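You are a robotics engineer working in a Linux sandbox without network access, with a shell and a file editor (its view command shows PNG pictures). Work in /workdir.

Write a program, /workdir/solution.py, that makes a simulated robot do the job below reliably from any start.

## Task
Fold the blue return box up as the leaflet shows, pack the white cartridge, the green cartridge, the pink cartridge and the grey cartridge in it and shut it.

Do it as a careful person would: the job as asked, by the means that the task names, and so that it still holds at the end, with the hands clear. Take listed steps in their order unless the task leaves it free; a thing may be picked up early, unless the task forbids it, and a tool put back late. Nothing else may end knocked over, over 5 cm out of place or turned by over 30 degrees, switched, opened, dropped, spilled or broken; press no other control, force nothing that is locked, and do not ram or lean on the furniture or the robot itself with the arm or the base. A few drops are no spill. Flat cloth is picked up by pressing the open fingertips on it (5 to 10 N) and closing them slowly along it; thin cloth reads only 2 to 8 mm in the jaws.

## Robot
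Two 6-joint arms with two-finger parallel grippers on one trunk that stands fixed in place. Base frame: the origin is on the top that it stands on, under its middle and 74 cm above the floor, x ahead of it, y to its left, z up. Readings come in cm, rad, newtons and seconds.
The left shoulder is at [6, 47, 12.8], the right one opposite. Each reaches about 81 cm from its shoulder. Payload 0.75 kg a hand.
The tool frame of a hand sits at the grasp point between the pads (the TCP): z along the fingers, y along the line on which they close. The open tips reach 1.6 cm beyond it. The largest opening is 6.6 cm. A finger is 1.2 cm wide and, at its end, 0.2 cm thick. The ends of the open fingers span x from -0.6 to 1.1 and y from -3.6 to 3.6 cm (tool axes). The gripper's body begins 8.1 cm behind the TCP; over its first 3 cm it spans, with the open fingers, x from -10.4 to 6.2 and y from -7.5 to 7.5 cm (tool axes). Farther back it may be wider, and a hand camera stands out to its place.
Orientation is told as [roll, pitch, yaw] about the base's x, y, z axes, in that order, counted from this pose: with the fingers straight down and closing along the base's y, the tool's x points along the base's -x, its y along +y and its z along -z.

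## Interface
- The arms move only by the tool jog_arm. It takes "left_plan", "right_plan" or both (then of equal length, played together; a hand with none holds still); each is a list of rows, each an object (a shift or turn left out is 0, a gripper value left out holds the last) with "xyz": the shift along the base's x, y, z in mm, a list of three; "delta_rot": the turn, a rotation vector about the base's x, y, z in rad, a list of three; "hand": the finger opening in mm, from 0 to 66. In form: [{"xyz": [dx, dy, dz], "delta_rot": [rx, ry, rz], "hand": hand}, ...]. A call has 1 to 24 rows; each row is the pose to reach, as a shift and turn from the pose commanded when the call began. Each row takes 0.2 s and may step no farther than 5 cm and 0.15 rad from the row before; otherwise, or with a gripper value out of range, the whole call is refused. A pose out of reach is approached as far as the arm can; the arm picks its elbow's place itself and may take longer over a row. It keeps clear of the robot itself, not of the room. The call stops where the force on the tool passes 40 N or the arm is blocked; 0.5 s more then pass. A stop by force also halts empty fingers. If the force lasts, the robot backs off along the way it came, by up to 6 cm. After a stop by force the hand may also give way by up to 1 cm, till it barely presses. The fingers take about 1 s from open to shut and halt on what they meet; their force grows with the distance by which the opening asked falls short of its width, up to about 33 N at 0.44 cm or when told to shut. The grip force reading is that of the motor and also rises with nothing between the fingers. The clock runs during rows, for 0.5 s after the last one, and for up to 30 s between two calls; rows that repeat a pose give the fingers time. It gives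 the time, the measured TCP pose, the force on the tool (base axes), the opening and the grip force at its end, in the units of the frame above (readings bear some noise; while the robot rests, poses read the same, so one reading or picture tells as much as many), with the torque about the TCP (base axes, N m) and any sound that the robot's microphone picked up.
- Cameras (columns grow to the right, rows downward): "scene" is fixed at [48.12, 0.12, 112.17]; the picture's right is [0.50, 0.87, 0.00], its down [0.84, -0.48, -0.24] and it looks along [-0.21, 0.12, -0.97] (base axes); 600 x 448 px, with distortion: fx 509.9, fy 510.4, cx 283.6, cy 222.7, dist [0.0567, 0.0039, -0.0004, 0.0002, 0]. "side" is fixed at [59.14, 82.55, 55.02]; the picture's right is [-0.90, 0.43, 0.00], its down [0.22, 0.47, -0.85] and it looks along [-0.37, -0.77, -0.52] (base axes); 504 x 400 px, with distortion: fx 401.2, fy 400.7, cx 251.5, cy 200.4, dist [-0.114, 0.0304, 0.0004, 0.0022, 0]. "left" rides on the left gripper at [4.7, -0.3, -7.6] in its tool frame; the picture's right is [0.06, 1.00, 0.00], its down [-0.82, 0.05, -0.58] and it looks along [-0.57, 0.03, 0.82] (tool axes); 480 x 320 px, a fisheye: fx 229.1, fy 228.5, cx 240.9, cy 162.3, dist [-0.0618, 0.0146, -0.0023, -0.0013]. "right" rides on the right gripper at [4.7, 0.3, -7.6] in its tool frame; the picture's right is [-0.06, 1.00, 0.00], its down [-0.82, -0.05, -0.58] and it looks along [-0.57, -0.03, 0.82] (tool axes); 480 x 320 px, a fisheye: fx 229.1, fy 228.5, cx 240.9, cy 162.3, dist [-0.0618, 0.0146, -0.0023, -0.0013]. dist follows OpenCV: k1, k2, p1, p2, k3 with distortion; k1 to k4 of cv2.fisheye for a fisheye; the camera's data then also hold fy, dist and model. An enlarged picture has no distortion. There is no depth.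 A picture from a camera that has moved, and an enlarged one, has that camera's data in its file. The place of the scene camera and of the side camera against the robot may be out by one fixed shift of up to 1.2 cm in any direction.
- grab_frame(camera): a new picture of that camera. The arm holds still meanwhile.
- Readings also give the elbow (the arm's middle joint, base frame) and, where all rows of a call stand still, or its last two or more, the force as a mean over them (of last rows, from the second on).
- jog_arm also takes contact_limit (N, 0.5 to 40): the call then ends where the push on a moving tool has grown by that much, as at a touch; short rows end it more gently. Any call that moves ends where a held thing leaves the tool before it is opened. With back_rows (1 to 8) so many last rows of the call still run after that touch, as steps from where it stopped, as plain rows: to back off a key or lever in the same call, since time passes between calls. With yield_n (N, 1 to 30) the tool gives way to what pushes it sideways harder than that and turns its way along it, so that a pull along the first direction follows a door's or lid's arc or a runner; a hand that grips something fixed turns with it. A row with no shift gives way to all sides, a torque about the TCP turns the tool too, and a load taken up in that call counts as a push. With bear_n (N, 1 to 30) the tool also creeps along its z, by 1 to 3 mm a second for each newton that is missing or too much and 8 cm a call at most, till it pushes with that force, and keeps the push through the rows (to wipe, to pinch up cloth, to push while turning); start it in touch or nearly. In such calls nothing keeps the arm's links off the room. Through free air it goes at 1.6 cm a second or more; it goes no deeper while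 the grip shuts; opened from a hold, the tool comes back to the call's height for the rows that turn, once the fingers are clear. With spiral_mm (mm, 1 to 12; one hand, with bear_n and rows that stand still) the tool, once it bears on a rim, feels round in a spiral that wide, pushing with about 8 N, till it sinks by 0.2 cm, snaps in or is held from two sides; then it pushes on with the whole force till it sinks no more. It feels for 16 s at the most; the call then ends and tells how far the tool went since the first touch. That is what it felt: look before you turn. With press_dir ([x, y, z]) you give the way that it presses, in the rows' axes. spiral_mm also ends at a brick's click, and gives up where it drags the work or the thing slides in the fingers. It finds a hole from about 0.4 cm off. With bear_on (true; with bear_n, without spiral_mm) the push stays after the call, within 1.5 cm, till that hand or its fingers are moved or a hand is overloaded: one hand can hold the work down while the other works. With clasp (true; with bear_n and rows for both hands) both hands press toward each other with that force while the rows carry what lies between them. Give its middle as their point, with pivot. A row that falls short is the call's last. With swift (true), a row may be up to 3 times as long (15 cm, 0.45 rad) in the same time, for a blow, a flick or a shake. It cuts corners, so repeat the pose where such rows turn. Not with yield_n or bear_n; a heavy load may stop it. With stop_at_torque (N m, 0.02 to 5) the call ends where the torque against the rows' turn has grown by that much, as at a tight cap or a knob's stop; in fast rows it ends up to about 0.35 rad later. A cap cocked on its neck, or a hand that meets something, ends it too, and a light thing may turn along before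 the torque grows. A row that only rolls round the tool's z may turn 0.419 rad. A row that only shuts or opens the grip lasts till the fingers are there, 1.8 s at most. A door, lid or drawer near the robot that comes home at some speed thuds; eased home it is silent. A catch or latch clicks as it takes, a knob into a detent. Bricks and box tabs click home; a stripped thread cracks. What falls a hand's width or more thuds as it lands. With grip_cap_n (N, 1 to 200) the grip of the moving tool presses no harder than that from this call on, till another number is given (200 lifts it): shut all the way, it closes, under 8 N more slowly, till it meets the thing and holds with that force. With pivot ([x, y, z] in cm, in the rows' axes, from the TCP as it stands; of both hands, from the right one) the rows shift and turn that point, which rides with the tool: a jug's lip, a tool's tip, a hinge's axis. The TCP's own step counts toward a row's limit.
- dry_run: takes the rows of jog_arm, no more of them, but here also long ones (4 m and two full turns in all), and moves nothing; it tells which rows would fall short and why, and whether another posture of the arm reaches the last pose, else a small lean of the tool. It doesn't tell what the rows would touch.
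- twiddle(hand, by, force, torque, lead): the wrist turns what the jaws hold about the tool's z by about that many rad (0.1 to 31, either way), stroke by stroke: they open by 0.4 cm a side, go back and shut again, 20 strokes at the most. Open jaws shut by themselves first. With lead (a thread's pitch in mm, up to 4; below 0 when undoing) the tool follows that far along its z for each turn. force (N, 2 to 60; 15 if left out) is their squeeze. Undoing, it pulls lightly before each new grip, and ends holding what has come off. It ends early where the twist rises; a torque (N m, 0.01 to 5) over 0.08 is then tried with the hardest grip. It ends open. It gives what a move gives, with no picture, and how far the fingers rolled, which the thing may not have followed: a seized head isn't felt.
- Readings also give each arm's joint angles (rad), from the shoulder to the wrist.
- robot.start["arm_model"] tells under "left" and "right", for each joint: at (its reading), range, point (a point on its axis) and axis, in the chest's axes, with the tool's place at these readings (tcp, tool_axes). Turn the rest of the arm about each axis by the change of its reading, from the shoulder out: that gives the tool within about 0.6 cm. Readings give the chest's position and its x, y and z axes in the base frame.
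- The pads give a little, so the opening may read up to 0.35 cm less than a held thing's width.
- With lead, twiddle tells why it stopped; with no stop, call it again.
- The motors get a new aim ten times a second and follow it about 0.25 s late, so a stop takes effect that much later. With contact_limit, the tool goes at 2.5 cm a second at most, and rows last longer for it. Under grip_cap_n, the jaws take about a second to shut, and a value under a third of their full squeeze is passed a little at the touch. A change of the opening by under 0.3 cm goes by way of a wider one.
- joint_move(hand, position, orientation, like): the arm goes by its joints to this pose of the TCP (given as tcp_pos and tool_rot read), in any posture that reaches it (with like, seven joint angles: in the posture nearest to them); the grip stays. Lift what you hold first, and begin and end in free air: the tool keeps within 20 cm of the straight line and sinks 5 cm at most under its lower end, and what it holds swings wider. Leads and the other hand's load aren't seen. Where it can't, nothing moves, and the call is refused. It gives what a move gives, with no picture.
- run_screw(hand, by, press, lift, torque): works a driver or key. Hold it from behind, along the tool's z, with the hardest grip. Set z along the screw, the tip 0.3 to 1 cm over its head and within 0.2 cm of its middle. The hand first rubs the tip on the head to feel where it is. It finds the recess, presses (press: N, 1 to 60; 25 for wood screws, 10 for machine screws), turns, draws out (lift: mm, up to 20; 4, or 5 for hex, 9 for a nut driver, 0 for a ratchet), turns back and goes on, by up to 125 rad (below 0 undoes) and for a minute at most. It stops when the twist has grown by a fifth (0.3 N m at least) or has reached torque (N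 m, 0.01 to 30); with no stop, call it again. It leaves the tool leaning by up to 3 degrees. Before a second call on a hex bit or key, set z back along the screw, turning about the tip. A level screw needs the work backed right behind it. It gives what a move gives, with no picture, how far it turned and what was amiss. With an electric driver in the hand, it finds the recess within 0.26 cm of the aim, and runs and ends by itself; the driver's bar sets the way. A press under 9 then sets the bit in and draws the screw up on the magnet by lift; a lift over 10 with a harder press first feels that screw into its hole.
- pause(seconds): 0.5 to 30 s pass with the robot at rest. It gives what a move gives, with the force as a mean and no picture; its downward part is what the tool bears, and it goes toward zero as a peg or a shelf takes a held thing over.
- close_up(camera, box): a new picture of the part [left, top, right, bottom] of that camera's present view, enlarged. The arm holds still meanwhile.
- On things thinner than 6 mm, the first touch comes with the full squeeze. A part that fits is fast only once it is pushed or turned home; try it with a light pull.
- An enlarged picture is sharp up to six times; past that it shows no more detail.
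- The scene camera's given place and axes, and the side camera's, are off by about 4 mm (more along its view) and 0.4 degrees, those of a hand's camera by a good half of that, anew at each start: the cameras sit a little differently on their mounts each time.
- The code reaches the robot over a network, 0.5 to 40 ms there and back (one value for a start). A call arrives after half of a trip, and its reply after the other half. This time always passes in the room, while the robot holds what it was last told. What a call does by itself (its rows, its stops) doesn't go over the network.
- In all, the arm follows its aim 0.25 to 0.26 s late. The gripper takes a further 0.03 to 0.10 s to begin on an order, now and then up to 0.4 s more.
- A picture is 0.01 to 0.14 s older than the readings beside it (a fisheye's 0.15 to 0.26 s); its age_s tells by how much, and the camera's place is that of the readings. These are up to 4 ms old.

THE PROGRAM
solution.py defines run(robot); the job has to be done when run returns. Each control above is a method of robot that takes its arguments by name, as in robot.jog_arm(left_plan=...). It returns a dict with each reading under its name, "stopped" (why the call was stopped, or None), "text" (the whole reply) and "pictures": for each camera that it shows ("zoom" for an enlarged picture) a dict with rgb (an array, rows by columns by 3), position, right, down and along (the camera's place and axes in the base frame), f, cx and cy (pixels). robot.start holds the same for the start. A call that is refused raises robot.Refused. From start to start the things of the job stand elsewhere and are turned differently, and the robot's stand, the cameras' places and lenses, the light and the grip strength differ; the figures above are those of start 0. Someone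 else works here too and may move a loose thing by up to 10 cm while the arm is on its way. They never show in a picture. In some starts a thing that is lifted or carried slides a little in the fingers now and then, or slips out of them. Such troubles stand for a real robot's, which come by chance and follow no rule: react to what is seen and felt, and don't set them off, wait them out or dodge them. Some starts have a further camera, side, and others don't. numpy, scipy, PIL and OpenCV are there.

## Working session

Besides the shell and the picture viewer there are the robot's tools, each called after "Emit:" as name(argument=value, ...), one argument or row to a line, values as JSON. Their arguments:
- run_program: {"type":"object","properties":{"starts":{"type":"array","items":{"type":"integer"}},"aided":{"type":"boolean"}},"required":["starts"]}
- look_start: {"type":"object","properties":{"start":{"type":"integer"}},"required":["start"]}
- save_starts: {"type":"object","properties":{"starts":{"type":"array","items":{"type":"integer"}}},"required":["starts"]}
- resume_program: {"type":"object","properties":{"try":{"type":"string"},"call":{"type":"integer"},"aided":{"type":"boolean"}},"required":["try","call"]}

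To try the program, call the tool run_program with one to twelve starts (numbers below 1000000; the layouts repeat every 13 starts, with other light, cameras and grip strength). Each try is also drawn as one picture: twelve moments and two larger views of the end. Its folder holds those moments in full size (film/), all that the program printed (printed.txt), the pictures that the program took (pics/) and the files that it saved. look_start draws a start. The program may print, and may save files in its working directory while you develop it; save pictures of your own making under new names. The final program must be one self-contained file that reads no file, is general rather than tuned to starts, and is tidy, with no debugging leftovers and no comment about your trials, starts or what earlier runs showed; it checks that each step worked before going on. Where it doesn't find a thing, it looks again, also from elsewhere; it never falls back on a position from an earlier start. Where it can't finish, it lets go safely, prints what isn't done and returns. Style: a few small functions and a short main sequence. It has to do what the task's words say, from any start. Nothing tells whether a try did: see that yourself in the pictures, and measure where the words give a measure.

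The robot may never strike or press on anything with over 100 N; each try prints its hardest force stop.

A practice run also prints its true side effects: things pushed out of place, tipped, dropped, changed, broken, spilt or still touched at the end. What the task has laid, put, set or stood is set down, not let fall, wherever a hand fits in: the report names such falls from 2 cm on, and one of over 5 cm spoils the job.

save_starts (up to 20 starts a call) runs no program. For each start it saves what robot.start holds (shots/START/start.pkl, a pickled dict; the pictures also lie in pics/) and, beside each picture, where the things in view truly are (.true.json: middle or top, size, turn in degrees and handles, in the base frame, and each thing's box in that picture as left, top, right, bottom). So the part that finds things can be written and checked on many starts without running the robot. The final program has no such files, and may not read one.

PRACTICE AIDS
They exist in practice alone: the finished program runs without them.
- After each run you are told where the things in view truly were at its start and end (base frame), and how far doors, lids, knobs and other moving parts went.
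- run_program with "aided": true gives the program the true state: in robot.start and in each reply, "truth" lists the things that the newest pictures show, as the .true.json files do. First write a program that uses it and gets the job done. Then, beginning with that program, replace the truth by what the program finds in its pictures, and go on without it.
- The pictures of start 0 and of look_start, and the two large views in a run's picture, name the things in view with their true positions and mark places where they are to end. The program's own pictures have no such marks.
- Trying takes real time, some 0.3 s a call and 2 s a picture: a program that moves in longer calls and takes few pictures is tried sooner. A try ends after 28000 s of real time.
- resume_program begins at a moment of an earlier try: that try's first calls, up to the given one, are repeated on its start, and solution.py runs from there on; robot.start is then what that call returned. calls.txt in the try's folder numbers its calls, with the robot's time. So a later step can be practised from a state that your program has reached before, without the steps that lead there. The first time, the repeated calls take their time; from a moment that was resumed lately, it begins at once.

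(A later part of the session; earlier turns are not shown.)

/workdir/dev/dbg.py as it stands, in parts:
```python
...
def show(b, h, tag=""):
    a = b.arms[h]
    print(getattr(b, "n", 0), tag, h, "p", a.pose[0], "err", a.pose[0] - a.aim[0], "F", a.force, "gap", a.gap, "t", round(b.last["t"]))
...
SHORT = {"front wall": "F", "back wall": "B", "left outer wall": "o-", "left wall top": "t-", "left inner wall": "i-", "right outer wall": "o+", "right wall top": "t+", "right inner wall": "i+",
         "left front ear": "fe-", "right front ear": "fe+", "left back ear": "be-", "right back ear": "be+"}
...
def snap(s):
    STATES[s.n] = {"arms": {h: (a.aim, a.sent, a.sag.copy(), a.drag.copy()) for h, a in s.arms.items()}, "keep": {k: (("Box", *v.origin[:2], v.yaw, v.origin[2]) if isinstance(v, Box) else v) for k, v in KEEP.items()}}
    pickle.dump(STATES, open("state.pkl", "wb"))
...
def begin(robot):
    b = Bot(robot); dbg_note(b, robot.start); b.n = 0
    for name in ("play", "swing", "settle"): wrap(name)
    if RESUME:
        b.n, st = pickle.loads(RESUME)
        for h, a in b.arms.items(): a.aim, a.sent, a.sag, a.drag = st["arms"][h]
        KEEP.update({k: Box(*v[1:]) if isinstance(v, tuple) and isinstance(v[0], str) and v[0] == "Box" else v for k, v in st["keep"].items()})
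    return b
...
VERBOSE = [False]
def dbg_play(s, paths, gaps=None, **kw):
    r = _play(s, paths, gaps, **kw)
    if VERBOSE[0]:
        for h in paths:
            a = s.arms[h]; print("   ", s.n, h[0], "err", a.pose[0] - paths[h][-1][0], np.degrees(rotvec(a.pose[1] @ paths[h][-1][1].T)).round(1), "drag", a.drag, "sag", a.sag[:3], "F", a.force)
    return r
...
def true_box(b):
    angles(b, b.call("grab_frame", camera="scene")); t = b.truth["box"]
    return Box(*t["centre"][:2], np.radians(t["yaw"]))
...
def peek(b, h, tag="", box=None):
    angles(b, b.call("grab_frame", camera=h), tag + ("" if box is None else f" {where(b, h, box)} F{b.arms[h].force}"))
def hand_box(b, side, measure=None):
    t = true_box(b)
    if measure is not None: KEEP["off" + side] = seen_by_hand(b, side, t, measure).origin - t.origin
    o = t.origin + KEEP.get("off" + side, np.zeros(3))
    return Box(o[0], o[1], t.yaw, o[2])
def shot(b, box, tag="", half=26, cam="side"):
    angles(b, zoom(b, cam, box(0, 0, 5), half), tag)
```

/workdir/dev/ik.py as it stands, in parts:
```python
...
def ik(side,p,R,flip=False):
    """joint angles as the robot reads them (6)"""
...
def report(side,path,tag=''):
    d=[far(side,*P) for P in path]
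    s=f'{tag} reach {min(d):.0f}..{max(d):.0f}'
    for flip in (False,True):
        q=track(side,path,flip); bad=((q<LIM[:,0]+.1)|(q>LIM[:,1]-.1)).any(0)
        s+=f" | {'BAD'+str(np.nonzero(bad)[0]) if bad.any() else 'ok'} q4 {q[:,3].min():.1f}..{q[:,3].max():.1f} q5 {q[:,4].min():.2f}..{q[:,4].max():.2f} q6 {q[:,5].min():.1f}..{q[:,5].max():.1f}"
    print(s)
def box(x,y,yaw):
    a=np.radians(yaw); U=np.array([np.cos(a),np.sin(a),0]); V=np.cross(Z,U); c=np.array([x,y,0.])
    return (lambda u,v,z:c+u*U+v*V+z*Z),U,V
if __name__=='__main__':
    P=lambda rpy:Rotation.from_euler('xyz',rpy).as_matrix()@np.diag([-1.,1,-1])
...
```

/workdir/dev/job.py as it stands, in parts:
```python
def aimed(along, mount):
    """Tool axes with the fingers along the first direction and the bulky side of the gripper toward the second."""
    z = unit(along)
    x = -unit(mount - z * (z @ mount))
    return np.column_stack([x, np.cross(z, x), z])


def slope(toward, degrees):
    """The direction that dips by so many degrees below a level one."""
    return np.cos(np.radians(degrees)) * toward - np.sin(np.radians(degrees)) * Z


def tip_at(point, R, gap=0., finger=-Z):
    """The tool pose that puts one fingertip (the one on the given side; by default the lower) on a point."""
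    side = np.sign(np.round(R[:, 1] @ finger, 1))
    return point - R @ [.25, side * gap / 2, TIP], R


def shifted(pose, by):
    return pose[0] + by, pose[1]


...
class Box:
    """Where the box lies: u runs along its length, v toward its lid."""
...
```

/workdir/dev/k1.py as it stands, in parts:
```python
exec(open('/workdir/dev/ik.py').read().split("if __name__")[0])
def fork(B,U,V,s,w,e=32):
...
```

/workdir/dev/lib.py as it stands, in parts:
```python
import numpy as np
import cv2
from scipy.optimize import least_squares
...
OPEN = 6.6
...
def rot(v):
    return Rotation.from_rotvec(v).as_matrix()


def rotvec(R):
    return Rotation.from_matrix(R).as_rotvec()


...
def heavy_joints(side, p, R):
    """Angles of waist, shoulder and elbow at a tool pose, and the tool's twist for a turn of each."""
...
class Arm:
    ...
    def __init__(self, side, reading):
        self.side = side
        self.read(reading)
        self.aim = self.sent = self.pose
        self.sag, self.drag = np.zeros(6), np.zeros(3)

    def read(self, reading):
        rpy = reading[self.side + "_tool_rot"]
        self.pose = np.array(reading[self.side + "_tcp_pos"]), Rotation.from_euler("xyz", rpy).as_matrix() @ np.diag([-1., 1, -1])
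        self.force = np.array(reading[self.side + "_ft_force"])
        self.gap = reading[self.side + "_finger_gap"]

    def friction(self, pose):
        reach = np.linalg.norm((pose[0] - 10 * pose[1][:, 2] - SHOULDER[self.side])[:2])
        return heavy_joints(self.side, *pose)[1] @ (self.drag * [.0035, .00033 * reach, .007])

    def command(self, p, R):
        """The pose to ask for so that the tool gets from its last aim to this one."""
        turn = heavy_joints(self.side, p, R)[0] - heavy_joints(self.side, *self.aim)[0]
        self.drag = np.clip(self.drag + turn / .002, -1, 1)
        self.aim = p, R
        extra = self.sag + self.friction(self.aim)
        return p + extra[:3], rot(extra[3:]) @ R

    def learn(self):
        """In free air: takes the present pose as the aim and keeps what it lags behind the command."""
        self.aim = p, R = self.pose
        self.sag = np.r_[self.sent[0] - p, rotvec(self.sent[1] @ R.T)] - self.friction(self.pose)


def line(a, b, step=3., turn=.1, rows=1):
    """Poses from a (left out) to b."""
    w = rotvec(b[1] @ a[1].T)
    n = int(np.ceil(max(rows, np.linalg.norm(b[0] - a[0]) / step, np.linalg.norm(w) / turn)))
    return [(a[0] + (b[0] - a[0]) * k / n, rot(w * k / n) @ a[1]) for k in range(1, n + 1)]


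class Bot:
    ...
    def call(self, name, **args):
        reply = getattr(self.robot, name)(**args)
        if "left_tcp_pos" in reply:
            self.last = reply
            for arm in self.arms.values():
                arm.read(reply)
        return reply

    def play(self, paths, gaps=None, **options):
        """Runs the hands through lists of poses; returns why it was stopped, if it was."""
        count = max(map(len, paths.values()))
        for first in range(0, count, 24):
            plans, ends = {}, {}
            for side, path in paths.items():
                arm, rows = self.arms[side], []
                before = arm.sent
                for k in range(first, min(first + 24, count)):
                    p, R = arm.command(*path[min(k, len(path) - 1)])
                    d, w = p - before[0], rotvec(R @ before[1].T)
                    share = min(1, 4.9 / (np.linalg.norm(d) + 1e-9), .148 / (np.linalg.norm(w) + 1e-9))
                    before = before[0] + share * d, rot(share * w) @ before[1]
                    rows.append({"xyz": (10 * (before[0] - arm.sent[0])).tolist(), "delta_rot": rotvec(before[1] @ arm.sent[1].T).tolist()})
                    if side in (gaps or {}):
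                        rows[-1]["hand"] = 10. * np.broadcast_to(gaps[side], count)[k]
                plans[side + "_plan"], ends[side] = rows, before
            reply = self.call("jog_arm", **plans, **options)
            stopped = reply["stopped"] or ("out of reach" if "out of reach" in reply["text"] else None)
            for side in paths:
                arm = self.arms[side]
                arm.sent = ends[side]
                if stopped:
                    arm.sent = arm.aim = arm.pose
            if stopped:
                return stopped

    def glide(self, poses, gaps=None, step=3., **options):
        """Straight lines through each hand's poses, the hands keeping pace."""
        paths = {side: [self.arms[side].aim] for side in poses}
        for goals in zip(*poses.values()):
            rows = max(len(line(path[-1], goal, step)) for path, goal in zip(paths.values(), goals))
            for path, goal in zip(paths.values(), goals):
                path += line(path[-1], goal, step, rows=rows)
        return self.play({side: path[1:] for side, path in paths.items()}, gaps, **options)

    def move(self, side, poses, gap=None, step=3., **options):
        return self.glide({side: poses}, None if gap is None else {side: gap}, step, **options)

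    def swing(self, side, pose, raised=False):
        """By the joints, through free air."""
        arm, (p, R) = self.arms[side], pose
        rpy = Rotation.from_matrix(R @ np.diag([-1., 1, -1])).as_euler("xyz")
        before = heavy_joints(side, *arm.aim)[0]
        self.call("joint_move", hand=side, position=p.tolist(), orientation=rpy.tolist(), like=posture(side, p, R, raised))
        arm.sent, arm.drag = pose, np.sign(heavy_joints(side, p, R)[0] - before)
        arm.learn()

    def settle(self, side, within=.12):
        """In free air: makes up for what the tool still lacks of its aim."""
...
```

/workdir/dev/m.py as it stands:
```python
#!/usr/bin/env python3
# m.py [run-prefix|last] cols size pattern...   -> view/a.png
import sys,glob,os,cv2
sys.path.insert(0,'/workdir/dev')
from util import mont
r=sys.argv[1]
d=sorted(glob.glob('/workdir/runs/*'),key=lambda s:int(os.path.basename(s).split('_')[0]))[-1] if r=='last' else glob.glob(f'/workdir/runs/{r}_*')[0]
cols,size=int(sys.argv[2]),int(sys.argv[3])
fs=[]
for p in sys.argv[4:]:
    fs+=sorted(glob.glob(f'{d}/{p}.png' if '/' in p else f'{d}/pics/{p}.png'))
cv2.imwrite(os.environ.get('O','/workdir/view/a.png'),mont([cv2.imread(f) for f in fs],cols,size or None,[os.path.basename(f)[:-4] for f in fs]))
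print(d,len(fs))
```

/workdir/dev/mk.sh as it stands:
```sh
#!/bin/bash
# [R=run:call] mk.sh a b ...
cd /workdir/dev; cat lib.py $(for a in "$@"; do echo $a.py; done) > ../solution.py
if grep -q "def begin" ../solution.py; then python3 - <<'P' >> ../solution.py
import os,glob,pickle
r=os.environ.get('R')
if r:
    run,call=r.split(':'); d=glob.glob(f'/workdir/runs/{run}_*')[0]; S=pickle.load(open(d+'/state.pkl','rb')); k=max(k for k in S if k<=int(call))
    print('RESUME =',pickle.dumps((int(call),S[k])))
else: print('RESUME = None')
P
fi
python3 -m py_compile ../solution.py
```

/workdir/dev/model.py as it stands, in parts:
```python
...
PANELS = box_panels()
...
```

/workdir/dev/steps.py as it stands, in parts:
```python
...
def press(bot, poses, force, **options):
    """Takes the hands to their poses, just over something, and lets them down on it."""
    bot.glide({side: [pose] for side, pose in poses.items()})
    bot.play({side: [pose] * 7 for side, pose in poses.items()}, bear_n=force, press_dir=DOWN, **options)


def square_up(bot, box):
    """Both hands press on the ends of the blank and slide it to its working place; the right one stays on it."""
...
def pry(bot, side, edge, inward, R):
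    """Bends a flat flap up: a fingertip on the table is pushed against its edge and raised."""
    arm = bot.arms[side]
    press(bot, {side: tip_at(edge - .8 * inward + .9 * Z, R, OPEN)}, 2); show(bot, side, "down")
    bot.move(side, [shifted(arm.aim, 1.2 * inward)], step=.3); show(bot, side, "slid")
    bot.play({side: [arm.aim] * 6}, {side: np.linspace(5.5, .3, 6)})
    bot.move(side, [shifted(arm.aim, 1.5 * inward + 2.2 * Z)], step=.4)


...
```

View /workdir/view/a.png

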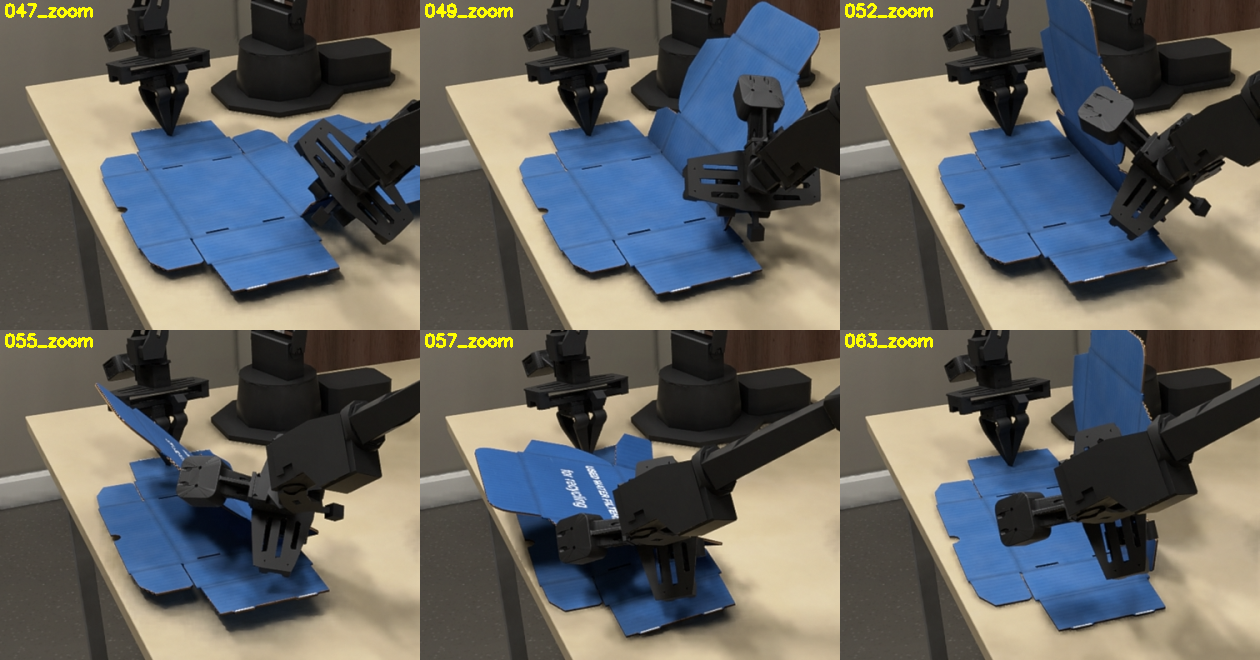

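```bash
cd /workdir/dev
cat > k2.py <<'E'
exec(open('/workdir/dev/ik.py').read().split("if __name__")[0]); exec(open('/workdir/dev/job.py').read())
BODY=np.array([[x,y,z] for z in(-8.1,-11.1) for x,y in[(1.7,7.5),(1.7,-7.5),(-1.7,7.5),(-1.7,-7.5),(3.5,3),(3.5,-3),(6.2,1.2),(6.2,-1.2),(-10.4,2.5),(-10.4,-2.5)]])
def low(P): return (P[0]+BODY@P[1].T)[:,2].min()
def mast(P): return np.linalg.norm((P[0]+np.r_[BODY,[[0,0,-20]]]@P[1].T)[:,:2],axis=1).min()
def ear_grip(box, wall, angle, g0, g1,s=1):
    t = np.radians(angle)
    bend = np.radians(np.interp(angle,[0,45,90,180],[41,38,5,-36])); skew=np.radians(np.interp(angle,[30,80],[g0,g1]))
    out = np.cos(t) * wall * box.V + np.sin(t) * Z
    ear = np.cos(bend) * s*box.U + np.sin(bend) * (np.cos(t) * Z - np.sin(t) * wall * box.V)
    return box(s*10.47, wall * 6.65, .15) + 4 * out + 2.8 * ear, aimed(-np.cos(skew) * ear - np.sin(skew) * out, out)
if __name__=='__main__':
  for c in [(27,-16,90),(27,-16,84),(27,-16,96)]:
    B=Box(c[0],c[1],np.radians(c[2]))
    for wall,g0,g1 in[(1,0,18),(1,10,18),(-1,0,18),(-1,18,18),(-1,-10,18)]:
        path=[ear_grip(B,wall,t,g0,g1) for t in range(0,181,5)]
        report('left',path,f'{c} w{wall} g{g0} low {min(map(low,path)):.1f}@{5*np.argmin(list(map(low,path)))} mast {min(map(mast,path)):.1f}')
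  print(mast(ear_grip(Box(27,-13.8,np.radians(92)),1,0,20,20)))
E
python3 k2.py
```

```text
(27, -16, 90) w1 g0 low -0.1@180 mast 6.0 reach 35..43 | BAD[5] q4 1.5..2.4 q5 0.25..0.84 q6 2.4..5.9 | ok q4 -1.7..-0.7 q5 -0.84..-0.25 q6 -0.7..2.8
(27, -16, 90) w1 g10 low -0.1@180 mast 4.6 reach 35..43 | BAD[3 5] q4 -4.8..-3.0 q5 0.16..0.84 q6 1.3..5.9 | ok q4 -1.7..0.2 q5 -0.84..-0.16 q6 -1.9..2.8
(27, -16, 90) w-1 g0 low -0.1@180 mast 16.4 reach 39..47 | BAD[5] q4 1.2..2.9 q5 0.25..0.79 q6 -4.7..-0.1 | BAD[5] q4 -1.9..-0.2 q5 -0.79..-0.25 q6 -1.6..3.1
(27, -16, 90) w-1 g18 low -0.1@180 mast 16.4 reach 39..52 | BAD[5] q4 1.0..2.9 q5 0.28..1.00 q6 -4.7..0.0 | BAD[5] q4 -2.1..-0.2 q5 -1.00..-0.28 q6 -7.9..-3.1
(27, -16, 90) w-1 g-10 low -0.1@180 mast 16.4 reach 39..45 | BAD[3 5] q4 1.4..3.1 q5 0.22..0.79 q6 -4.7..-0.2 | ok q4 -1.8..0.0 q5 -0.79..-0.22 q6 -1.6..2.9
(27, -16, 84) w1 g0 low -0.1@180 mast 8.5 reach 36..45 | BAD[5] q4 1.3..2.2 q5 0.36..0.93 q6 2.6..6.0 | ok q4 -1.8..-1.0 q5 -0.93..-0.36 q6 -0.6..2.8
(27, -16, 84) w1 g10 low -0.1@180 mast 6.7 reach 36..45 | BAD[5] q4 1.3..2.6 q5 0.22..0.90 q6 1.9..6.0 | ok q4 -1.8..-0.6 q5 -0.90..-0.22 q6 -1.3..2.8
(27, -16, 84) w-1 g0 low -0.1@180 mast 18.3 reach 40..50 | BAD[5] q4 1.1..2.4 q5 0.32..0.84 q6 -4.4..-0.0 | BAD[5] q4 -2.1..-0.7 q5 -0.84..-0.32 q6 -1.2..3.1
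(27, -16, 84) w-1 g18 low -0.1@180 mast 18.3 reach 40..56 | BAD[5] q4 1.0..2.4 q5 0.32..1.15 q6 -4.4..0.1 | BAD[5] q4 -2.2..-0.7 q5 -1.15..-0.32 q6 -7.5..-3.0
(27, -16, 84) w-1 g-10 low -0.1@180 mast 18.3 reach 40..48 | BAD[5] q4 1.2..2.8 q5 0.28..0.84 q6 -4.4..-0.2 | BAD[5] q4 -1.9..-0.4 q5 -0.84..-0.28 q6 -1.2..3.0
(27, -16, 96) w1 g0 low -0.1@180 mast 4.2 reach 34..41 | BAD[5] q4 1.6..2.7 q5 0.16..0.80 q6 2.0..5.9 | ok q4 -1.5..-0.5 q5 -0.80..-0.16 q6 -1.1..2.7
(27, -16, 96) w1 g10 low -0.1@180 mast 2.5 reach 34..41 | BAD[3 5] q4 -4.6..-2.3 q5 0.12..0.80 q6 0.7..5.9 | ok q4 -1.5..0.9 q5 -0.80..-0.12 q6 -2.4..2.7
(27, -16, 96) w-1 g0 low -0.1@180 mast 14.6 reach 38..45 | BAD[3 5] q4 1.3..3.4 q5 0.20..0.76 q6 -5.1..-0.2 | BAD[5] q4 -1.8..0.3 q5 -0.76..-0.20 q6 -2.0..3.0
(27, -16, 96) w-1 g18 low -0.1@180 mast 14.6 reach 38..49 | BAD[3 5] q4 1.1..3.4 q5 0.16..0.87 q6 -5.1..-0.0 | BAD[5] q4 -2.0..0.3 q5 -0.87..-0.16 q6 -2.0..3.1
(27, -16, 96) w-1 g-10 low -0.1@180 mast 14.6 reach 37..43 | BAD[3 5] q4 1.6..3.5 q5 0.16..0.76 q6 -5.1..-0.4 | ok q4 -1.5..0.4 q5 -0.76..-0.16 q6 -2.0..2.7
2.6761145256989685
```

```bash
cd /workdir/dev; python3 - <<'P'
s=open('lib.py').read()
s=s.replace('''        self.sag, self.drag = np.zeros(6), np.zeros(3)
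''','''        self.sag, self.drag, self.adrift = np.zeros(6), np.zeros(3), False
''')
a=s.index('    def learn('); b=s.index('def line(')
s=s[:a]+'''    def guess(self):
        """After the robot has changed its command by itself: takes the present pose as the aim."""
        self.aim = self.pose
        self.sent, self.adrift = self.command(*self.pose), True

    def learn(self):
        """In free air: takes the present pose as the aim and keeps what it lags behind the command."""
        if self.adrift:
            self.guess()
        self.aim, self.adrift = self.pose, False
        p, R = self.pose
        self.sag = np.r_[self.sent[0] - p, rotvec(self.sent[1] @ R.T)] - self.friction(self.pose)

    def rows(self, path):
        """Rows for jog_arm that lead through the poses."""
        rows, (p0, R0) = [], self.sent
        for pose in path:
            p, R = self.command(*pose)
            d, w = p - self.sent[0], rotvec(R @ self.sent[1].T)
            share = min(1, 4.9 / (np.linalg.norm(d) + 1e-9), .148 / (np.linalg.norm(w) + 1e-9))
            self.sent = p, R = self.sent[0] + share * d, rot(share * w) @ self.sent[1]
            rows.append({"xyz": (10 * (p - p0)).tolist(), "delta_rot": rotvec(R @ R0.T).tolist()})
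        return rows


'''+s[b:]
a=s.index('    def play('); b=s.index('    def glide(')
s=s[:a]+'''    def play(self, paths, gaps=None, **options):
        """Runs the hands through lists of poses; returns why it was stopped, if it was."""
        done, count = 0, max(map(len, paths.values()))
        while done < count:
            part = range(done, min(done + 24, count))
            plans = {side + "_plan": self.arms[side].rows([path[min(k, len(path) - 1)] for k in part]) for side, path in paths.items()}
            for side, gap in (gaps or {}).items():
                for row, k in zip(plans[side + "_plan"], part):
                    row["hand"] = 10. * np.broadcast_to(gap, count)[k]
            reply = self.call("jog_arm", **plans, **options)
            stopped, short = reply["stopped"], "out of reach" in reply["text"]
            for arm in map(self.arms.get, paths):
                if stopped:
                    arm.sent, arm.aim, arm.adrift = arm.pose, arm.pose, False
                elif short or "bear_n" in options:
                    arm.guess()
            if stopped and "held thing left" in stopped:
                done += int(re.search(r"row (\\d+)", stopped)[1])
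            elif stopped or short:
                return stopped or "out of reach"
            else:
                done = part.stop

'''+s[b:]
s=s.replace("import numpy as np\nimport cv2","import re\n\nimport cv2\nimport numpy as np")
s=s.replace("        arm.sent, arm.drag = pose, np.sign(heavy_joints(side, p, R)[0] - before)","        arm.sent, arm.drag, arm.adrift = pose, np.sign(heavy_joints(side, p, R)[0] - before), False")
open('lib.py','w').write(s)
s=open('steps.py').read()
a=s.index('def ear_grip(')
s=s[:a]+'''def ear_grip(box, wall, angle):
    """The tool pose that holds a wall's left ear, with the wall folded so far."""
    t = np.radians(angle)
    bend = np.radians(np.interp(angle, [0, 45, 90, 175], [42, 42, 5, -40]))
    skew = np.radians(np.interp(angle, [35, 85], [-8, 18]))
    out = np.cos(t) * wall * box.V + np.sin(t) * Z
    ear = np.cos(bend) * box.U + np.sin(bend) * (np.cos(t) * Z - np.sin(t) * wall * box.V)
    return box(10.47, wall * 6.65, .15) + 3.8 * out + 2.8 * ear, aimed(-np.cos(skew) * ear - np.sin(skew) * out, out)
'''
s=s.replace('; show(bot, side, "down")','').replace('; show(bot, side, "slid")','')
open('steps.py','w').write(s)
s=open('dbg.py').read()
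s=s.replace("(a.aim, a.sent, a.sag.copy(), a.drag.copy())","(a.aim, a.sent, a.sag.copy(), a.drag.copy(), a.adrift)").replace('a.aim, a.sent, a.sag, a.drag = st["arms"][h]','a.aim, a.sent, a.sag, a.drag, a.adrift = st["arms"][h]')
s=s.replace('''"drag", a.drag, "sag", a.sag[:3], "F", a.force)''','''"sag", a.sag[:3].round(1), "F", a.force.round())''')
open('dbg.py','w').write(s)
P
cat > k3.py <<'E'
exec(open('/workdir/dev/k2.py').read().split("def ear_grip")[0]); exec(open('/workdir/dev/steps.py').read())
for c in [(27,-16,90),(27,-16,85),(27,-16,95)]:
    B=Box(c[0],c[1],np.radians(c[2]))
    for wall in(1,-1):
        path=[ear_grip(B,wall,t) for t in range(0,176,5)]
        report('left',path,f'{c} w{wall} low {min(map(low,path)):.1f}@{5*np.argmin(list(map(low,path)))} mast {min(map(mast,path)):.1f}')
print(np.array([low(p) for p in path]).round(1))
E
python3 k3.py
cat > e19.py <<'E'
def wall_up(b, wall):
    arm = b.arms[L]; box = hand_box(b, L); U, V = box.U, box.V
    R = aimed(slope(-U, 33) + (wall < 0) * .12 * wall * V, wall * V); v = wall * 9.4
    b.swing(L, tip_at(box(19, v, 12), R, OPEN), True)
    b.move(L, [tip_at(box(18, v, 3), R, OPEN)], gap=OPEN); b.settle(L)
    box = hand_box(b, L, PANELS if wall > 0 else None)
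    pry(b, L, box(16.83, v, 0), -U, R); peek(b, L, "pried", box)
    b.move(L, [shifted(arm.aim, 5 * U + .5 * Z)], step=1)
    box = hand_box(b, L); U, V = box.U, box.V
    G = ear_grip(box, wall, 0); R = G[1]; tip = G[0] + 1.6 * R[:, 2]
    T = lambda du, z, g: tip_at(tip * [1, 1, 0] + du * U + (z + box.origin[2]) * Z, R, g)
    b.move(L, [T(8, 2, 4)], gap=4); b.move(L, [T(7, .9, 4)]); b.settle(L); peek(b, L, "pre", box)
    b.move(L, [T(.6, .8, 4)], step=.8); peek(b, L, "in", box)
    b.play({L: line(arm.aim, G, rows=6) + [G] * 2}, {L: np.r_[np.linspace(3.4, 0, 6), 0, 0]}); peek(b, L, "grip", box); print(arm.gap)
    VERBOSE[0] = True
    for a in (0, 35, 70, 105, 140):
        b.play({L: [ear_grip(box, wall, t) for t in range(a + 5, a + 36, 5)]}); shot(b, box, f"{a + 35} gap {arm.gap}")
    b.play({L: [ear_grip(box, wall, t) for t in range(170, 89, -5)]}); peek(b, L, "back", box)
    b.play({L: [arm.aim] * 3}, {L: 3})
    b.move(L, [shifted(arm.aim, 7 * U + 3 * Z), shifted(arm.aim, 10 * U + 8 * Z)]); shot(b, box)
    VERBOSE[0] = False
def run(robot):
    b = begin(robot)
    square_up(b, true_box(b))
    wall_up(b, 1)
    wall_up(b, -1)
E
./mk.sh model job steps dbg e19
```

```text
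(27, -16, 90) w1 low 0.3@75 mast 7.6 reach 35..43 | BAD[5] q4 1.3..2.5 q5 0.40..0.98 q6 2.8..6.0 | ok q4 -1.8..-0.7 q5 -0.98..-0.40 q6 -0.3..2.9
(27, -16, 90) w-1 low 0.3@75 mast 17.3 reach 39..46 | BAD[3 5] q4 1.3..3.4 q5 0.15..0.80 q6 -4.1..-0.1 | BAD[5] q4 -1.9..0.3 q5 -0.80..-0.15 q6 -1.0..3.0
(27, -16, 85) w1 low 0.3@75 mast 9.7 reach 36..44 | BAD[5] q4 1.2..2.3 q5 0.50..1.08 q6 2.8..6.1 | ok q4 -1.9..-0.9 q5 -1.08..-0.50 q6 -0.3..2.9
(27, -16, 85) w-1 low 0.3@75 mast 18.9 reach 40..48 | BAD[3 5] q4 1.2..3.1 q5 0.22..0.84 q6 -3.7..-0.1 | BAD[5] q4 -2.0..-0.1 q5 -0.84..-0.22 q6 -0.6..3.0
(27, -16, 95) w1 low 0.3@75 mast 5.9 reach 34..41 | BAD[5] q4 1.4..2.7 q5 0.30..0.90 q6 2.8..6.0 | ok q4 -1.7..-0.4 q5 -0.90..-0.30 q6 -0.4..2.9
(27, -16, 95) w-1 low 0.3@75 mast 15.6 reach 37..44 | BAD[3 5] q4 1.4..3.7 q5 0.12..0.77 q6 -4.8..-0.2 | ok q4 -1.7..0.5 q5 -0.77..-0.12 q6 -1.7..2.9
[1.7 1.7 1.8 1.9 1.9 1.9 2.  2.  2.2 2.5 2.  1.5 1.  0.7 0.4 0.3 0.4 0.6 0.6 0.4 0.4 0.4 0.5 0.8 1.1 1.3 1.1 1.  0.9 0.9 1.  1.1 1.3 1.5 1.6 1.5]
```

```bash
cd /workdir/dev; sed -i 's/np.interp(angle, \[35, 85\], \[-8, 18\])/np.interp(angle, [30, 80], [-12 if wall < 0 else -3, 21])/; s/+ 3.8 \* out + 2.8 \* ear/+ 4.1 * out + 2.8 * ear/' steps.py; python3 k3.py; sed -i 's/range(a + 5, a + 36, 5)\]/range(a + 5, min(a + 36, 171), 5)]/; s/range(170, 89, -5)/range(165, 89, -5)/' e19.py; ./mk.sh model job steps dbg e19
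```

```text
(27, -16, 90) w1 low 1.1@100 mast 6.4 reach 35..44 | BAD[5] q4 1.3..2.4 q5 0.29..0.84 q6 2.6..6.1 | ok q4 -1.9..-0.8 q5 -0.84..-0.29 q6 -0.5..2.9
(27, -16, 90) w-1 low 1.1@100 mast 16.6 reach 39..45 | BAD[3 5] q4 1.3..3.4 q5 0.13..0.72 q6 -4.6..-0.2 | ok q4 -1.8..0.3 q5 -0.72..-0.13 q6 -1.5..2.9
(27, -16, 85) w1 low 1.1@100 mast 8.4 reach 36..45 | BAD[5] q4 1.2..2.2 q5 0.39..0.94 q6 2.7..6.1 | ok q4 -1.9..-1.0 q5 -0.94..-0.39 q6 -0.4..2.9
(27, -16, 85) w-1 low 1.1@100 mast 18.1 reach 41..47 | BAD[3 5] q4 1.2..3.0 q5 0.18..0.77 q6 -4.0..-0.1 | BAD[5] q4 -1.9..-0.1 q5 -0.77..-0.18 q6 -0.9..3.0
(27, -16, 95) w1 low 1.1@100 mast 4.9 reach 34..42 | BAD[5] q4 1.4..2.6 q5 0.19..0.75 q6 2.5..6.1 | ok q4 -1.7..-0.5 q5 -0.75..-0.19 q6 -0.6..2.9
(27, -16, 95) w-1 low 1.1@100 mast 14.8 reach 38..44 | BAD[3 5] q4 1.5..3.7 q5 0.12..0.69 q6 -5.3..-0.3 | ok q4 -1.6..0.6 q5 -0.69..-0.12 q6 -2.2..2.8
[1.5 1.6 1.6 1.7 1.7 1.7 1.7 2.1 2.4 2.8 2.4 2.  1.7 1.5 1.4 1.4 1.6 1.4 1.4 1.2 1.1 1.2 1.3 1.5 1.8 1.9 1.6 1.5 1.4 1.3 1.3 1.4 1.5 1.6 1.6 1.4]
```

Emit:
run_program(
  starts=[0],
  aided=true,
)

```text
start 0: the program ran to its end; ended at 109 s after 95 calls; force stops 0; side effects: filter box left inner is still touched; picture: runs/028_start0/film.png
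truly, at the start (base frame, cm): blue return box middle [26.3, -10.1, 0.2], turned 69.0 degrees; white cartridge middle [33.4, 44.7, 1.5], turned 168.0 degrees; blue return box inside top [26.0, -9.9, 0.3], turned 69.0 degrees; green cartridge middle [31.7, 38.2, 1.5], turned 162.0 degrees; pink cartridge middle [30.0, 31.8, 1.5], turned 168.0 degrees; grey cartridge middle [28.3, 25.3, 1.5], turned 162.0 degrees; blue return box left front ear middle [30.5, -26.1, 0.2], turned to -0.0 degrees (shut 90.0, open 0.0); small filter tray middle [30.8, 35.0, 0.6], turned 165.0 degrees; blue return box left inner wall middle [18.9, -29.6, 0.2], turned to 0.0 degrees (shut 90.0, open 0.0); blue return box left wall top middle [20.1, -26.4, 0.2], turned to 0.0 degrees (shut 90.0, open 0.0); blue return box left outer wall middle [21.3, -23.2, 0.2], turned to 0.0 degrees (shut 90.0, open 0.0); blue return box front wall middle [35.5, -13.6, 0.2], turned to 0.0 degrees (shut 90.0, open 0.0); blue return box left back ear middle [12.5, -19.2, 0.2], turned to 0.0 degrees (shut 90.0, open 0.0); blue return box right inner wall middle [33.8, 9.5, 0.2], turned to 0.0 degrees (shut 90.0, open 0.0)
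truly, at the end (base frame, cm): blue return box middle [27.4, -16.4, 0.2], turned 86.0 degrees; white cartridge middle [33.4, 44.7, 1.5], turned 168.0 degrees; blue return box inside top [27.0, -16.4, 0.3], turned 86.0 degrees; green cartridge middle [31.7, 38.2, 1.5], turned 162.0 degrees; pink cartridge middle [30.0, 31.8, 1.5], turned 168.0 degrees; grey cartridge middle [28.3, 25.3, 1.5], turned 162.0 degrees; blue return box left inner wall middle [26.1, -37.3, 0.2], turned to 0.2 degrees (shut 90.0, open 0.0); blue return box left wall top middle [26.3, -33.9, 0.2], turned to -0.2 degrees (shut 90.0, open 0.0); blue return box left outer wall middle [26.5, -30.4, 0.2], turned to -0.0 degrees (shut 90.0, open 0.0); blue return box left front ear middle [34.1, -30.3, 3.1], turned to -6.9 degrees (shut 90.0, open 0.0); blue return box left back ear middle [18.6, -29.4, 2.9], turned to -6.9 degrees (shut 90.0, open 0.0); blue return box right front ear middle [35.3, -3.4, 3.2], turned to 3.3 degrees (shut 90.0, open 0.0); blue return box right inner wall middle [28.7, 4.5, 0.3], turned to -0.0 degrees (shut 90.0, open 0.0); blue return box right wall top middle [28.5, 1.0, 0.2], turned to 0.3 degrees (shut 90.0, open 0.0); blue return box right outer wall middle [28.3, -2.4, 0.2], turned to 0.7 degrees (shut 90.0, open 0.0); blue return box left lid wing middle [15.3, -27.7, 12.2], turned to 0.3 degrees (shut 90.0, open 0.0)
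truly, parts that move: blue return box left front ear turns from 90 (shut) to 0 (open) degrees: -0 at the start, -18.3 to 1.9 on the way, -6.9 at the end; blue return box left inner wall turns from 90 (shut) to 0 (open) degrees: 0 at the start, 0 to 3.2 on the way, 0.2 at the end; blue return box left wall top turns from 90 (shut) to 0 (open) degrees: 0 at the start, -0.4 to 1.9 on the way, -0.2 at the end; blue return box left outer wall turns from 90 (shut) to 0 (open) degrees: 0 at the start, -6.7 to 2 on the way, -0 at the end; blue return box front wall turns from 90 (shut) to 0 (open) degrees: 0 at the start, 0 to 101.7 on the way, 79 at the end; blue return box left back ear turns from 90 (shut) to 0 (open) degrees: 0 at the start, -19.5 to 0.7 on the way, -6.9 at the end; blue return box right inner wall turns from 90 (shut) to 0 (open) degrees: 0 at the start, 0 to 0 on the way, -0 at the end; blue return box right wall top turns from 90 (shut) to 0 (open) degrees: 0 at the start, 0 to 0.3 on the way, 0.3 at the end
8.  10.]
48 175 gap 0.66 be+=-27 be-=-20 [([27.5, -16.3, 0.2], 86.0, 0)]
    49 l err [-0.24 -0.37  0.21] [-1.1  0.1 -0.3] sag [ 0.4 -0.4  1.6] F [-3.  0. -2.]
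50 back [11.46  6.77  3.68] F[-2.8  0.5 -1.9] be+=4 i-=2 t-=2 o-=-5 o+=1 fe-=1 be-=-8 [([26.8, -16.1, 0.4], 88.0, 1)]
    51 l err [-0.08 -0.26  0.15] [-0.9 -0.1 -0.4] sag [ 0.4 -0.4  1.6] F [-2.  3. -2.]
    52 l err [ 0.23 -0.42  0.53] [-1.3 -0.  -0.3] sag [ 0.4 -0.4  1.6] F [ 8. -9. -5.]
53  fe-=1 be-=-8 be+=2 [([26.9, -16.1, 0.2], 88.0, 0)]
54  fe-=1 be-=-8 be+=2 [([26.9, -16.1, 0.2], 88.0, 0)]
61  fe+=1 fe-=1 be-=-8 be+=2 [([26.9, -16.1, 0.2], 88.0, 0)]
67 pried [ 13.67 -10.25   5.42] F[ 2.5  6.7 -2.1] fe+=52 fe-=1 be-=-8 F=3 [([27.4, -16.8, 0.2], 86.0, 0)]
69  fe+=22 fe-=1 be-=-8 be+=2 [([27.2, -16.6, 0.2], 87.0, 0)]
76 pre [ 18.38 -11.01   0.91] F[ 5.  -6.6 -5.8] fe+=22 fe-=1 be-=-8 F=1 [([27.2, -16.6, 0.2], 87.0, 0)]
  ! 77 left hand out of reach, approached as far as the arm can: row 8 (row 8: joint 6 at its end (1 is at the shoulder); short by 0.8 cm and 0.0 rad)
78 in [ 12.72 -10.92   0.74] F[-5.6  8.   3.9] fe+=28 fe-=1 be-=-8 F=1 [([27.2, -16.6, 0.2], 87.0, 0)]
80 grip [ 11.38 -11.04   1.1 ] F[1.3 1.3 3.9] fe+=41 fe-=1 be-=-8 [([27.3, -16.6, 0.2], 87.0, 0)]
0.18
    81 l err [ 0.37  0.09 -0.19] [-0.6  1.4  1.4] sag [ 0.1 -0.2  2. ] F [ 10. -11.  -6.]
82 35 gap 0.2 fe+=42 fe-=1 be-=-8 F=28 [([27.1, -16.6, 0.2], 87.0, 0)]
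    83 l err [0.68 0.1  0.55] [-1.4  1.8  1.8] sag [ 0.1 -0.2  2. ] F [-6.  7.  6.]
84 70 gap 0.52 fe+=23 o-=2 fe-=1 be-=-7 F=49 [([26.6, -16.5, 0.4], 88.0, 1)]
    85 l err [ 0.28 -0.08  0.65] [-0.8  0.8  0.5] sag [ 0.1 -0.2  2. ] F [-4.  5.  3.]
86 105 gap 0.19 fe+=-2 fe-=1 be-=-7 F=102 [([27.3, -16.5, 0.2], 87.0, 0)]
    87 l err [ 0.2  -0.06  0.49] [-0.8  0.8  0.1] sag [ 0.1 -0.2  2. ] F [ 8. -7. -6.]
88 140 gap 0.19 fe+=-20 fe-=-2 be+=2 be-=-7 [([27.4, -16.5, 0.2], 86.0, 0)]
    89 l err [0.85 0.06 1.18] [-2.2  2.   2.2] sag [ 0.1 -0.2  2. ] F [ 8. -4.  0.]
90 175 gap 0.62 fe+=-26 fe-=-18 be+=2 be-=-7 [([27.5, -16.5, 0.2], 86.0, 0)]
    91 l err [ 0.4  -0.1   0.56] [-1.  -0.9 -0.2] sag [ 0.1 -0.2  2. ] F [ 5. -5. -2.]
92 back [11.76 -6.95  4.03] F[ 5.1 -5.4 -2.5] fe+=6 i-=3 t-=2 o-=-7 o+=2 fe-=-7 be-=-7 F=90 [([27.4, -16.5, 0.5], 86.0, 2)]
    93 l err [ 0.41 -0.1   0.56] [-1.  -1.  -0.2] sag [ 0.1 -0.2  2. ] F [-0.  1.  0.]
    94 l err [ 0.49 -0.23  0.2 ] [-0.6  0.1  0.2] sag [ 0.1 -0.2  2. ] F [ 9. -7. -3.]
95  fe-=-7 be-=-7 fe+=3 [([27.4, -16.4, 0.2], 86.0, 0)]
```

```bash
cd /workdir; sed -n 1,26p runs/028_start0/printed.txt; dev/m.py last 4 315 '*zoom*'
```

```text
1   [([26.3, -10.1, 0.2], 69.0, 0)]
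12   [([27.0, -15.4, 0.2], 86.0, 0)]
18   [([27.0, -15.4, 0.2], 86.0, 0)]
  look left [0.01 0.14 0.27] [-0.11  1.52  0.36] 305
25 pried [13.37  9.25  4.99] F[-2.4  9.  -1.7] be+=46 [([27.0, -16.7, 0.2], 88.0, 0)]
27  be+=19 [([27.0, -16.6, 0.2], 88.0, 0)]
34 pre [18.52 10.98  0.77] F[ 1.   1.3 -6. ] be+=19 [([27.0, -16.5, 0.2], 88.0, 0)]
36 in [12.02 10.72  0.85] F[-2.8 12.   3.1] be+=34 [([27.0, -16.5, 0.2], 88.0, 0)]
38 grip [11.17 10.27  1.1 ] F[ 0.8 -5.5  3.1] be+=40 o-=1 [([27.0, -16.4, 0.5], 88.0, 1)]
0.17
    39 l err [-0.35 -0.06 -0.35] [-0.6 -2.5 -2.3] sag [ 0.4 -0.4  1.6] F [-10.  12.   2.]
40 35 gap 0.39 be+=40 o-=1 right lid wing=-5 fe-=1 B=20 [([27.2, -16.3, 0.6], 87.0, 2)]
    41 l err [-0.55 -0.43  0.36] [-1.7 -2.5 -2.3] sag [ 0.4 -0.4  1.6] F [ 5. -7. -6.]
42 70 gap 0.48 be+=23 o-=2 fe-=2 B=53 [([27.4, -16.3, 0.5], 87.0, 2)]
    43 l err [ 0.09 -0.36  0.3 ] [-1.5 -1.3 -0.4] sag [ 0.4 -0.4  1.6] F [ 3. -5. -1.]
44 105 gap 0.18 be+=-4 fe-=1 [([27.1, -16.1, 0.2], 87.0, 0)]
    45 l err [ 0.2  -0.31  0.06] [-1.7 -1.1 -0.1] sag [ 0.4 -0.4  1.6] F [-1. -1. -6.]
46 140 gap 0.18 be+=-22 be-=-3 fe-=1 [([26.9, -16.1, 0.2], 88.0, 0)]
    47 l err [ 0.35 -0.21  0.7 ] [-2.7 -3.6 -1.3] sag [ 0.4 -0.4  1.6] F [-11.  18.  10.]
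48 175 gap 0.66 be+=-27 be-=-20 [([27.5, -16.3, 0.2], 86.0, 0)]
    49 l err [-0.24 -0.37  0.21] [-1.1  0.1 -0.3] sag [ 0.4 -0.4  1.6] F [-3.  0. -2.]
50 back [11.46  6.77  3.68] F[-2.8  0.5 -1.9] be+=4 i-=2 t-=2 o-=-5 o+=1 fe-=1 be-=-8 [([26.8, -16.1, 0.4], 88.0, 1)]
    51 l err [-0.08 -0.26  0.15] [-0.9 -0.1 -0.4] sag [ 0.4 -0.4  1.6] F [-2.  3. -2.]
    52 l err [ 0.23 -0.42  0.53] [-1.3 -0.  -0.3] sag [ 0.4 -0.4  1.6] F [ 8. -9. -5.]
53  fe-=1 be-=-8 be+=2 [([26.9, -16.1, 0.2], 88.0, 0)]
54  fe-=1 be-=-8 be+=2 [([26.9, -16.1, 0.2], 88.0, 0)]
/workdir/runs/028_start0 12
```

View /workdir/view/a.png

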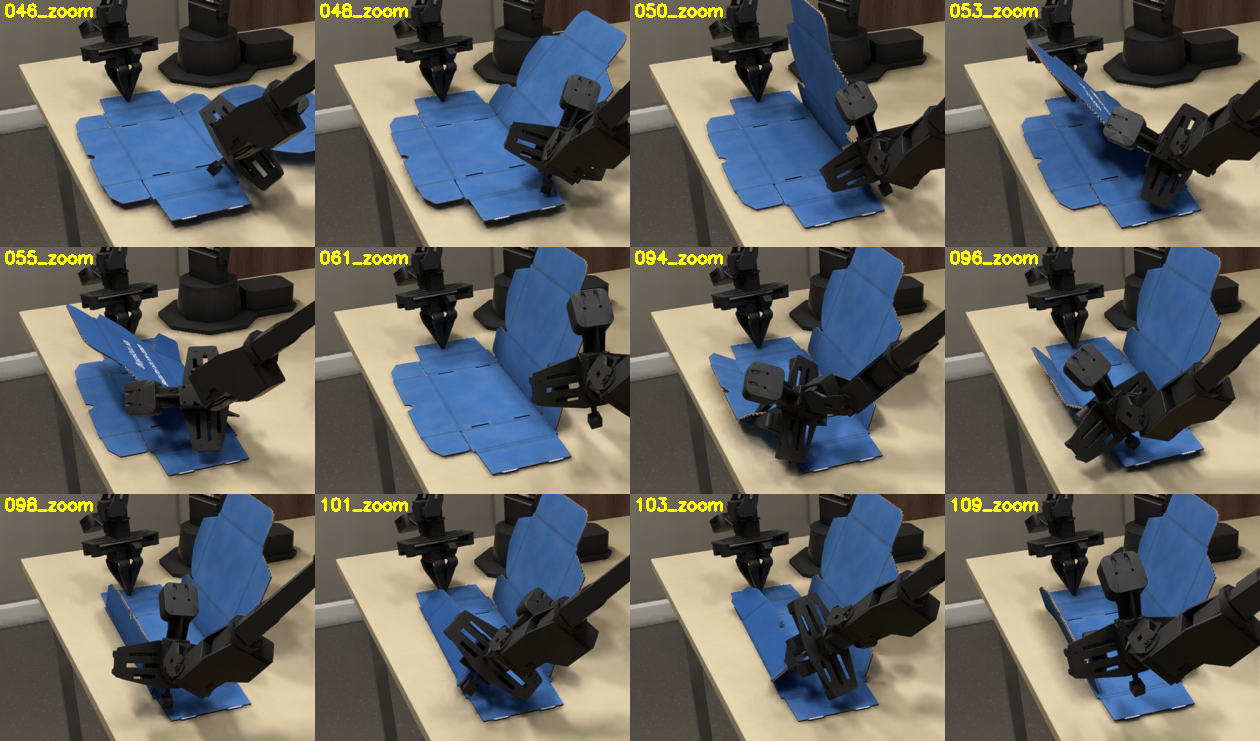

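```bash
cd /workdir/dev
cat >> dbg.py <<'E'
def walls(b):
    """wall and lid angles from the places of their children"""
    b.truth = {}; r = b.call("grab_frame", camera="scene"); T = dict(b.truth)
    if "side" in b.robot.start["pictures"] or True:
        try: b.call("grab_frame", camera="side")
        except Exception: pass
    T.update(b.truth); b.truth = T; t = T["box"]; box = Box(*t["centre"][:2], np.radians(t["yaw"])); out = []
    for n, a in T.items():
        if "centre" in a and "now" in a:
            q = (np.array(a["centre"]) - box.origin) @ box.R; k = SHORT.get(n, n)
            if "ear" in n or "wing" in n or n in ("front wall", "back wall", "lid"):
                w = -1 if "front" in n else 1
                out.append(f"{k}={a['now']:.0f}@{np.degrees(np.arctan2(q[2] - .15, w * q[1] - 6.65)):.0f}")
            elif abs(a["now"]) > 1: out.append(f"{k}={a['now']:.0f}")
    print(b.n, "WALLS", " ".join(out), t["centre"], t["yaw"], t["tilt"])
    return box
E
cat > e20.py <<'E'
def run(robot):
    b = begin(robot); arm = b.arms[L]; box = walls(b); print(b.truth.keys())
    b.move(L, [shifted(arm.aim, -1 * Z)]); walls(b); show(b, L)
    b.move(L, [shifted(arm.aim, -1 * Z)]); walls(b); show(b, L)
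    box = hand_box(b, L)
    b.play({L: [ear_grip(box, -1, t) for t in range(165, 89, -5)]})
    b.play({L: [arm.aim] * 3}, {L: 3})
    b.move(L, [shifted(arm.aim, 7 * box.U + 3 * Z), shifted(arm.aim, 10 * box.U + 8 * Z)]); walls(b)
E
R=028:90 ./mk.sh model job steps dbg e20
```

```text
(no output)
```

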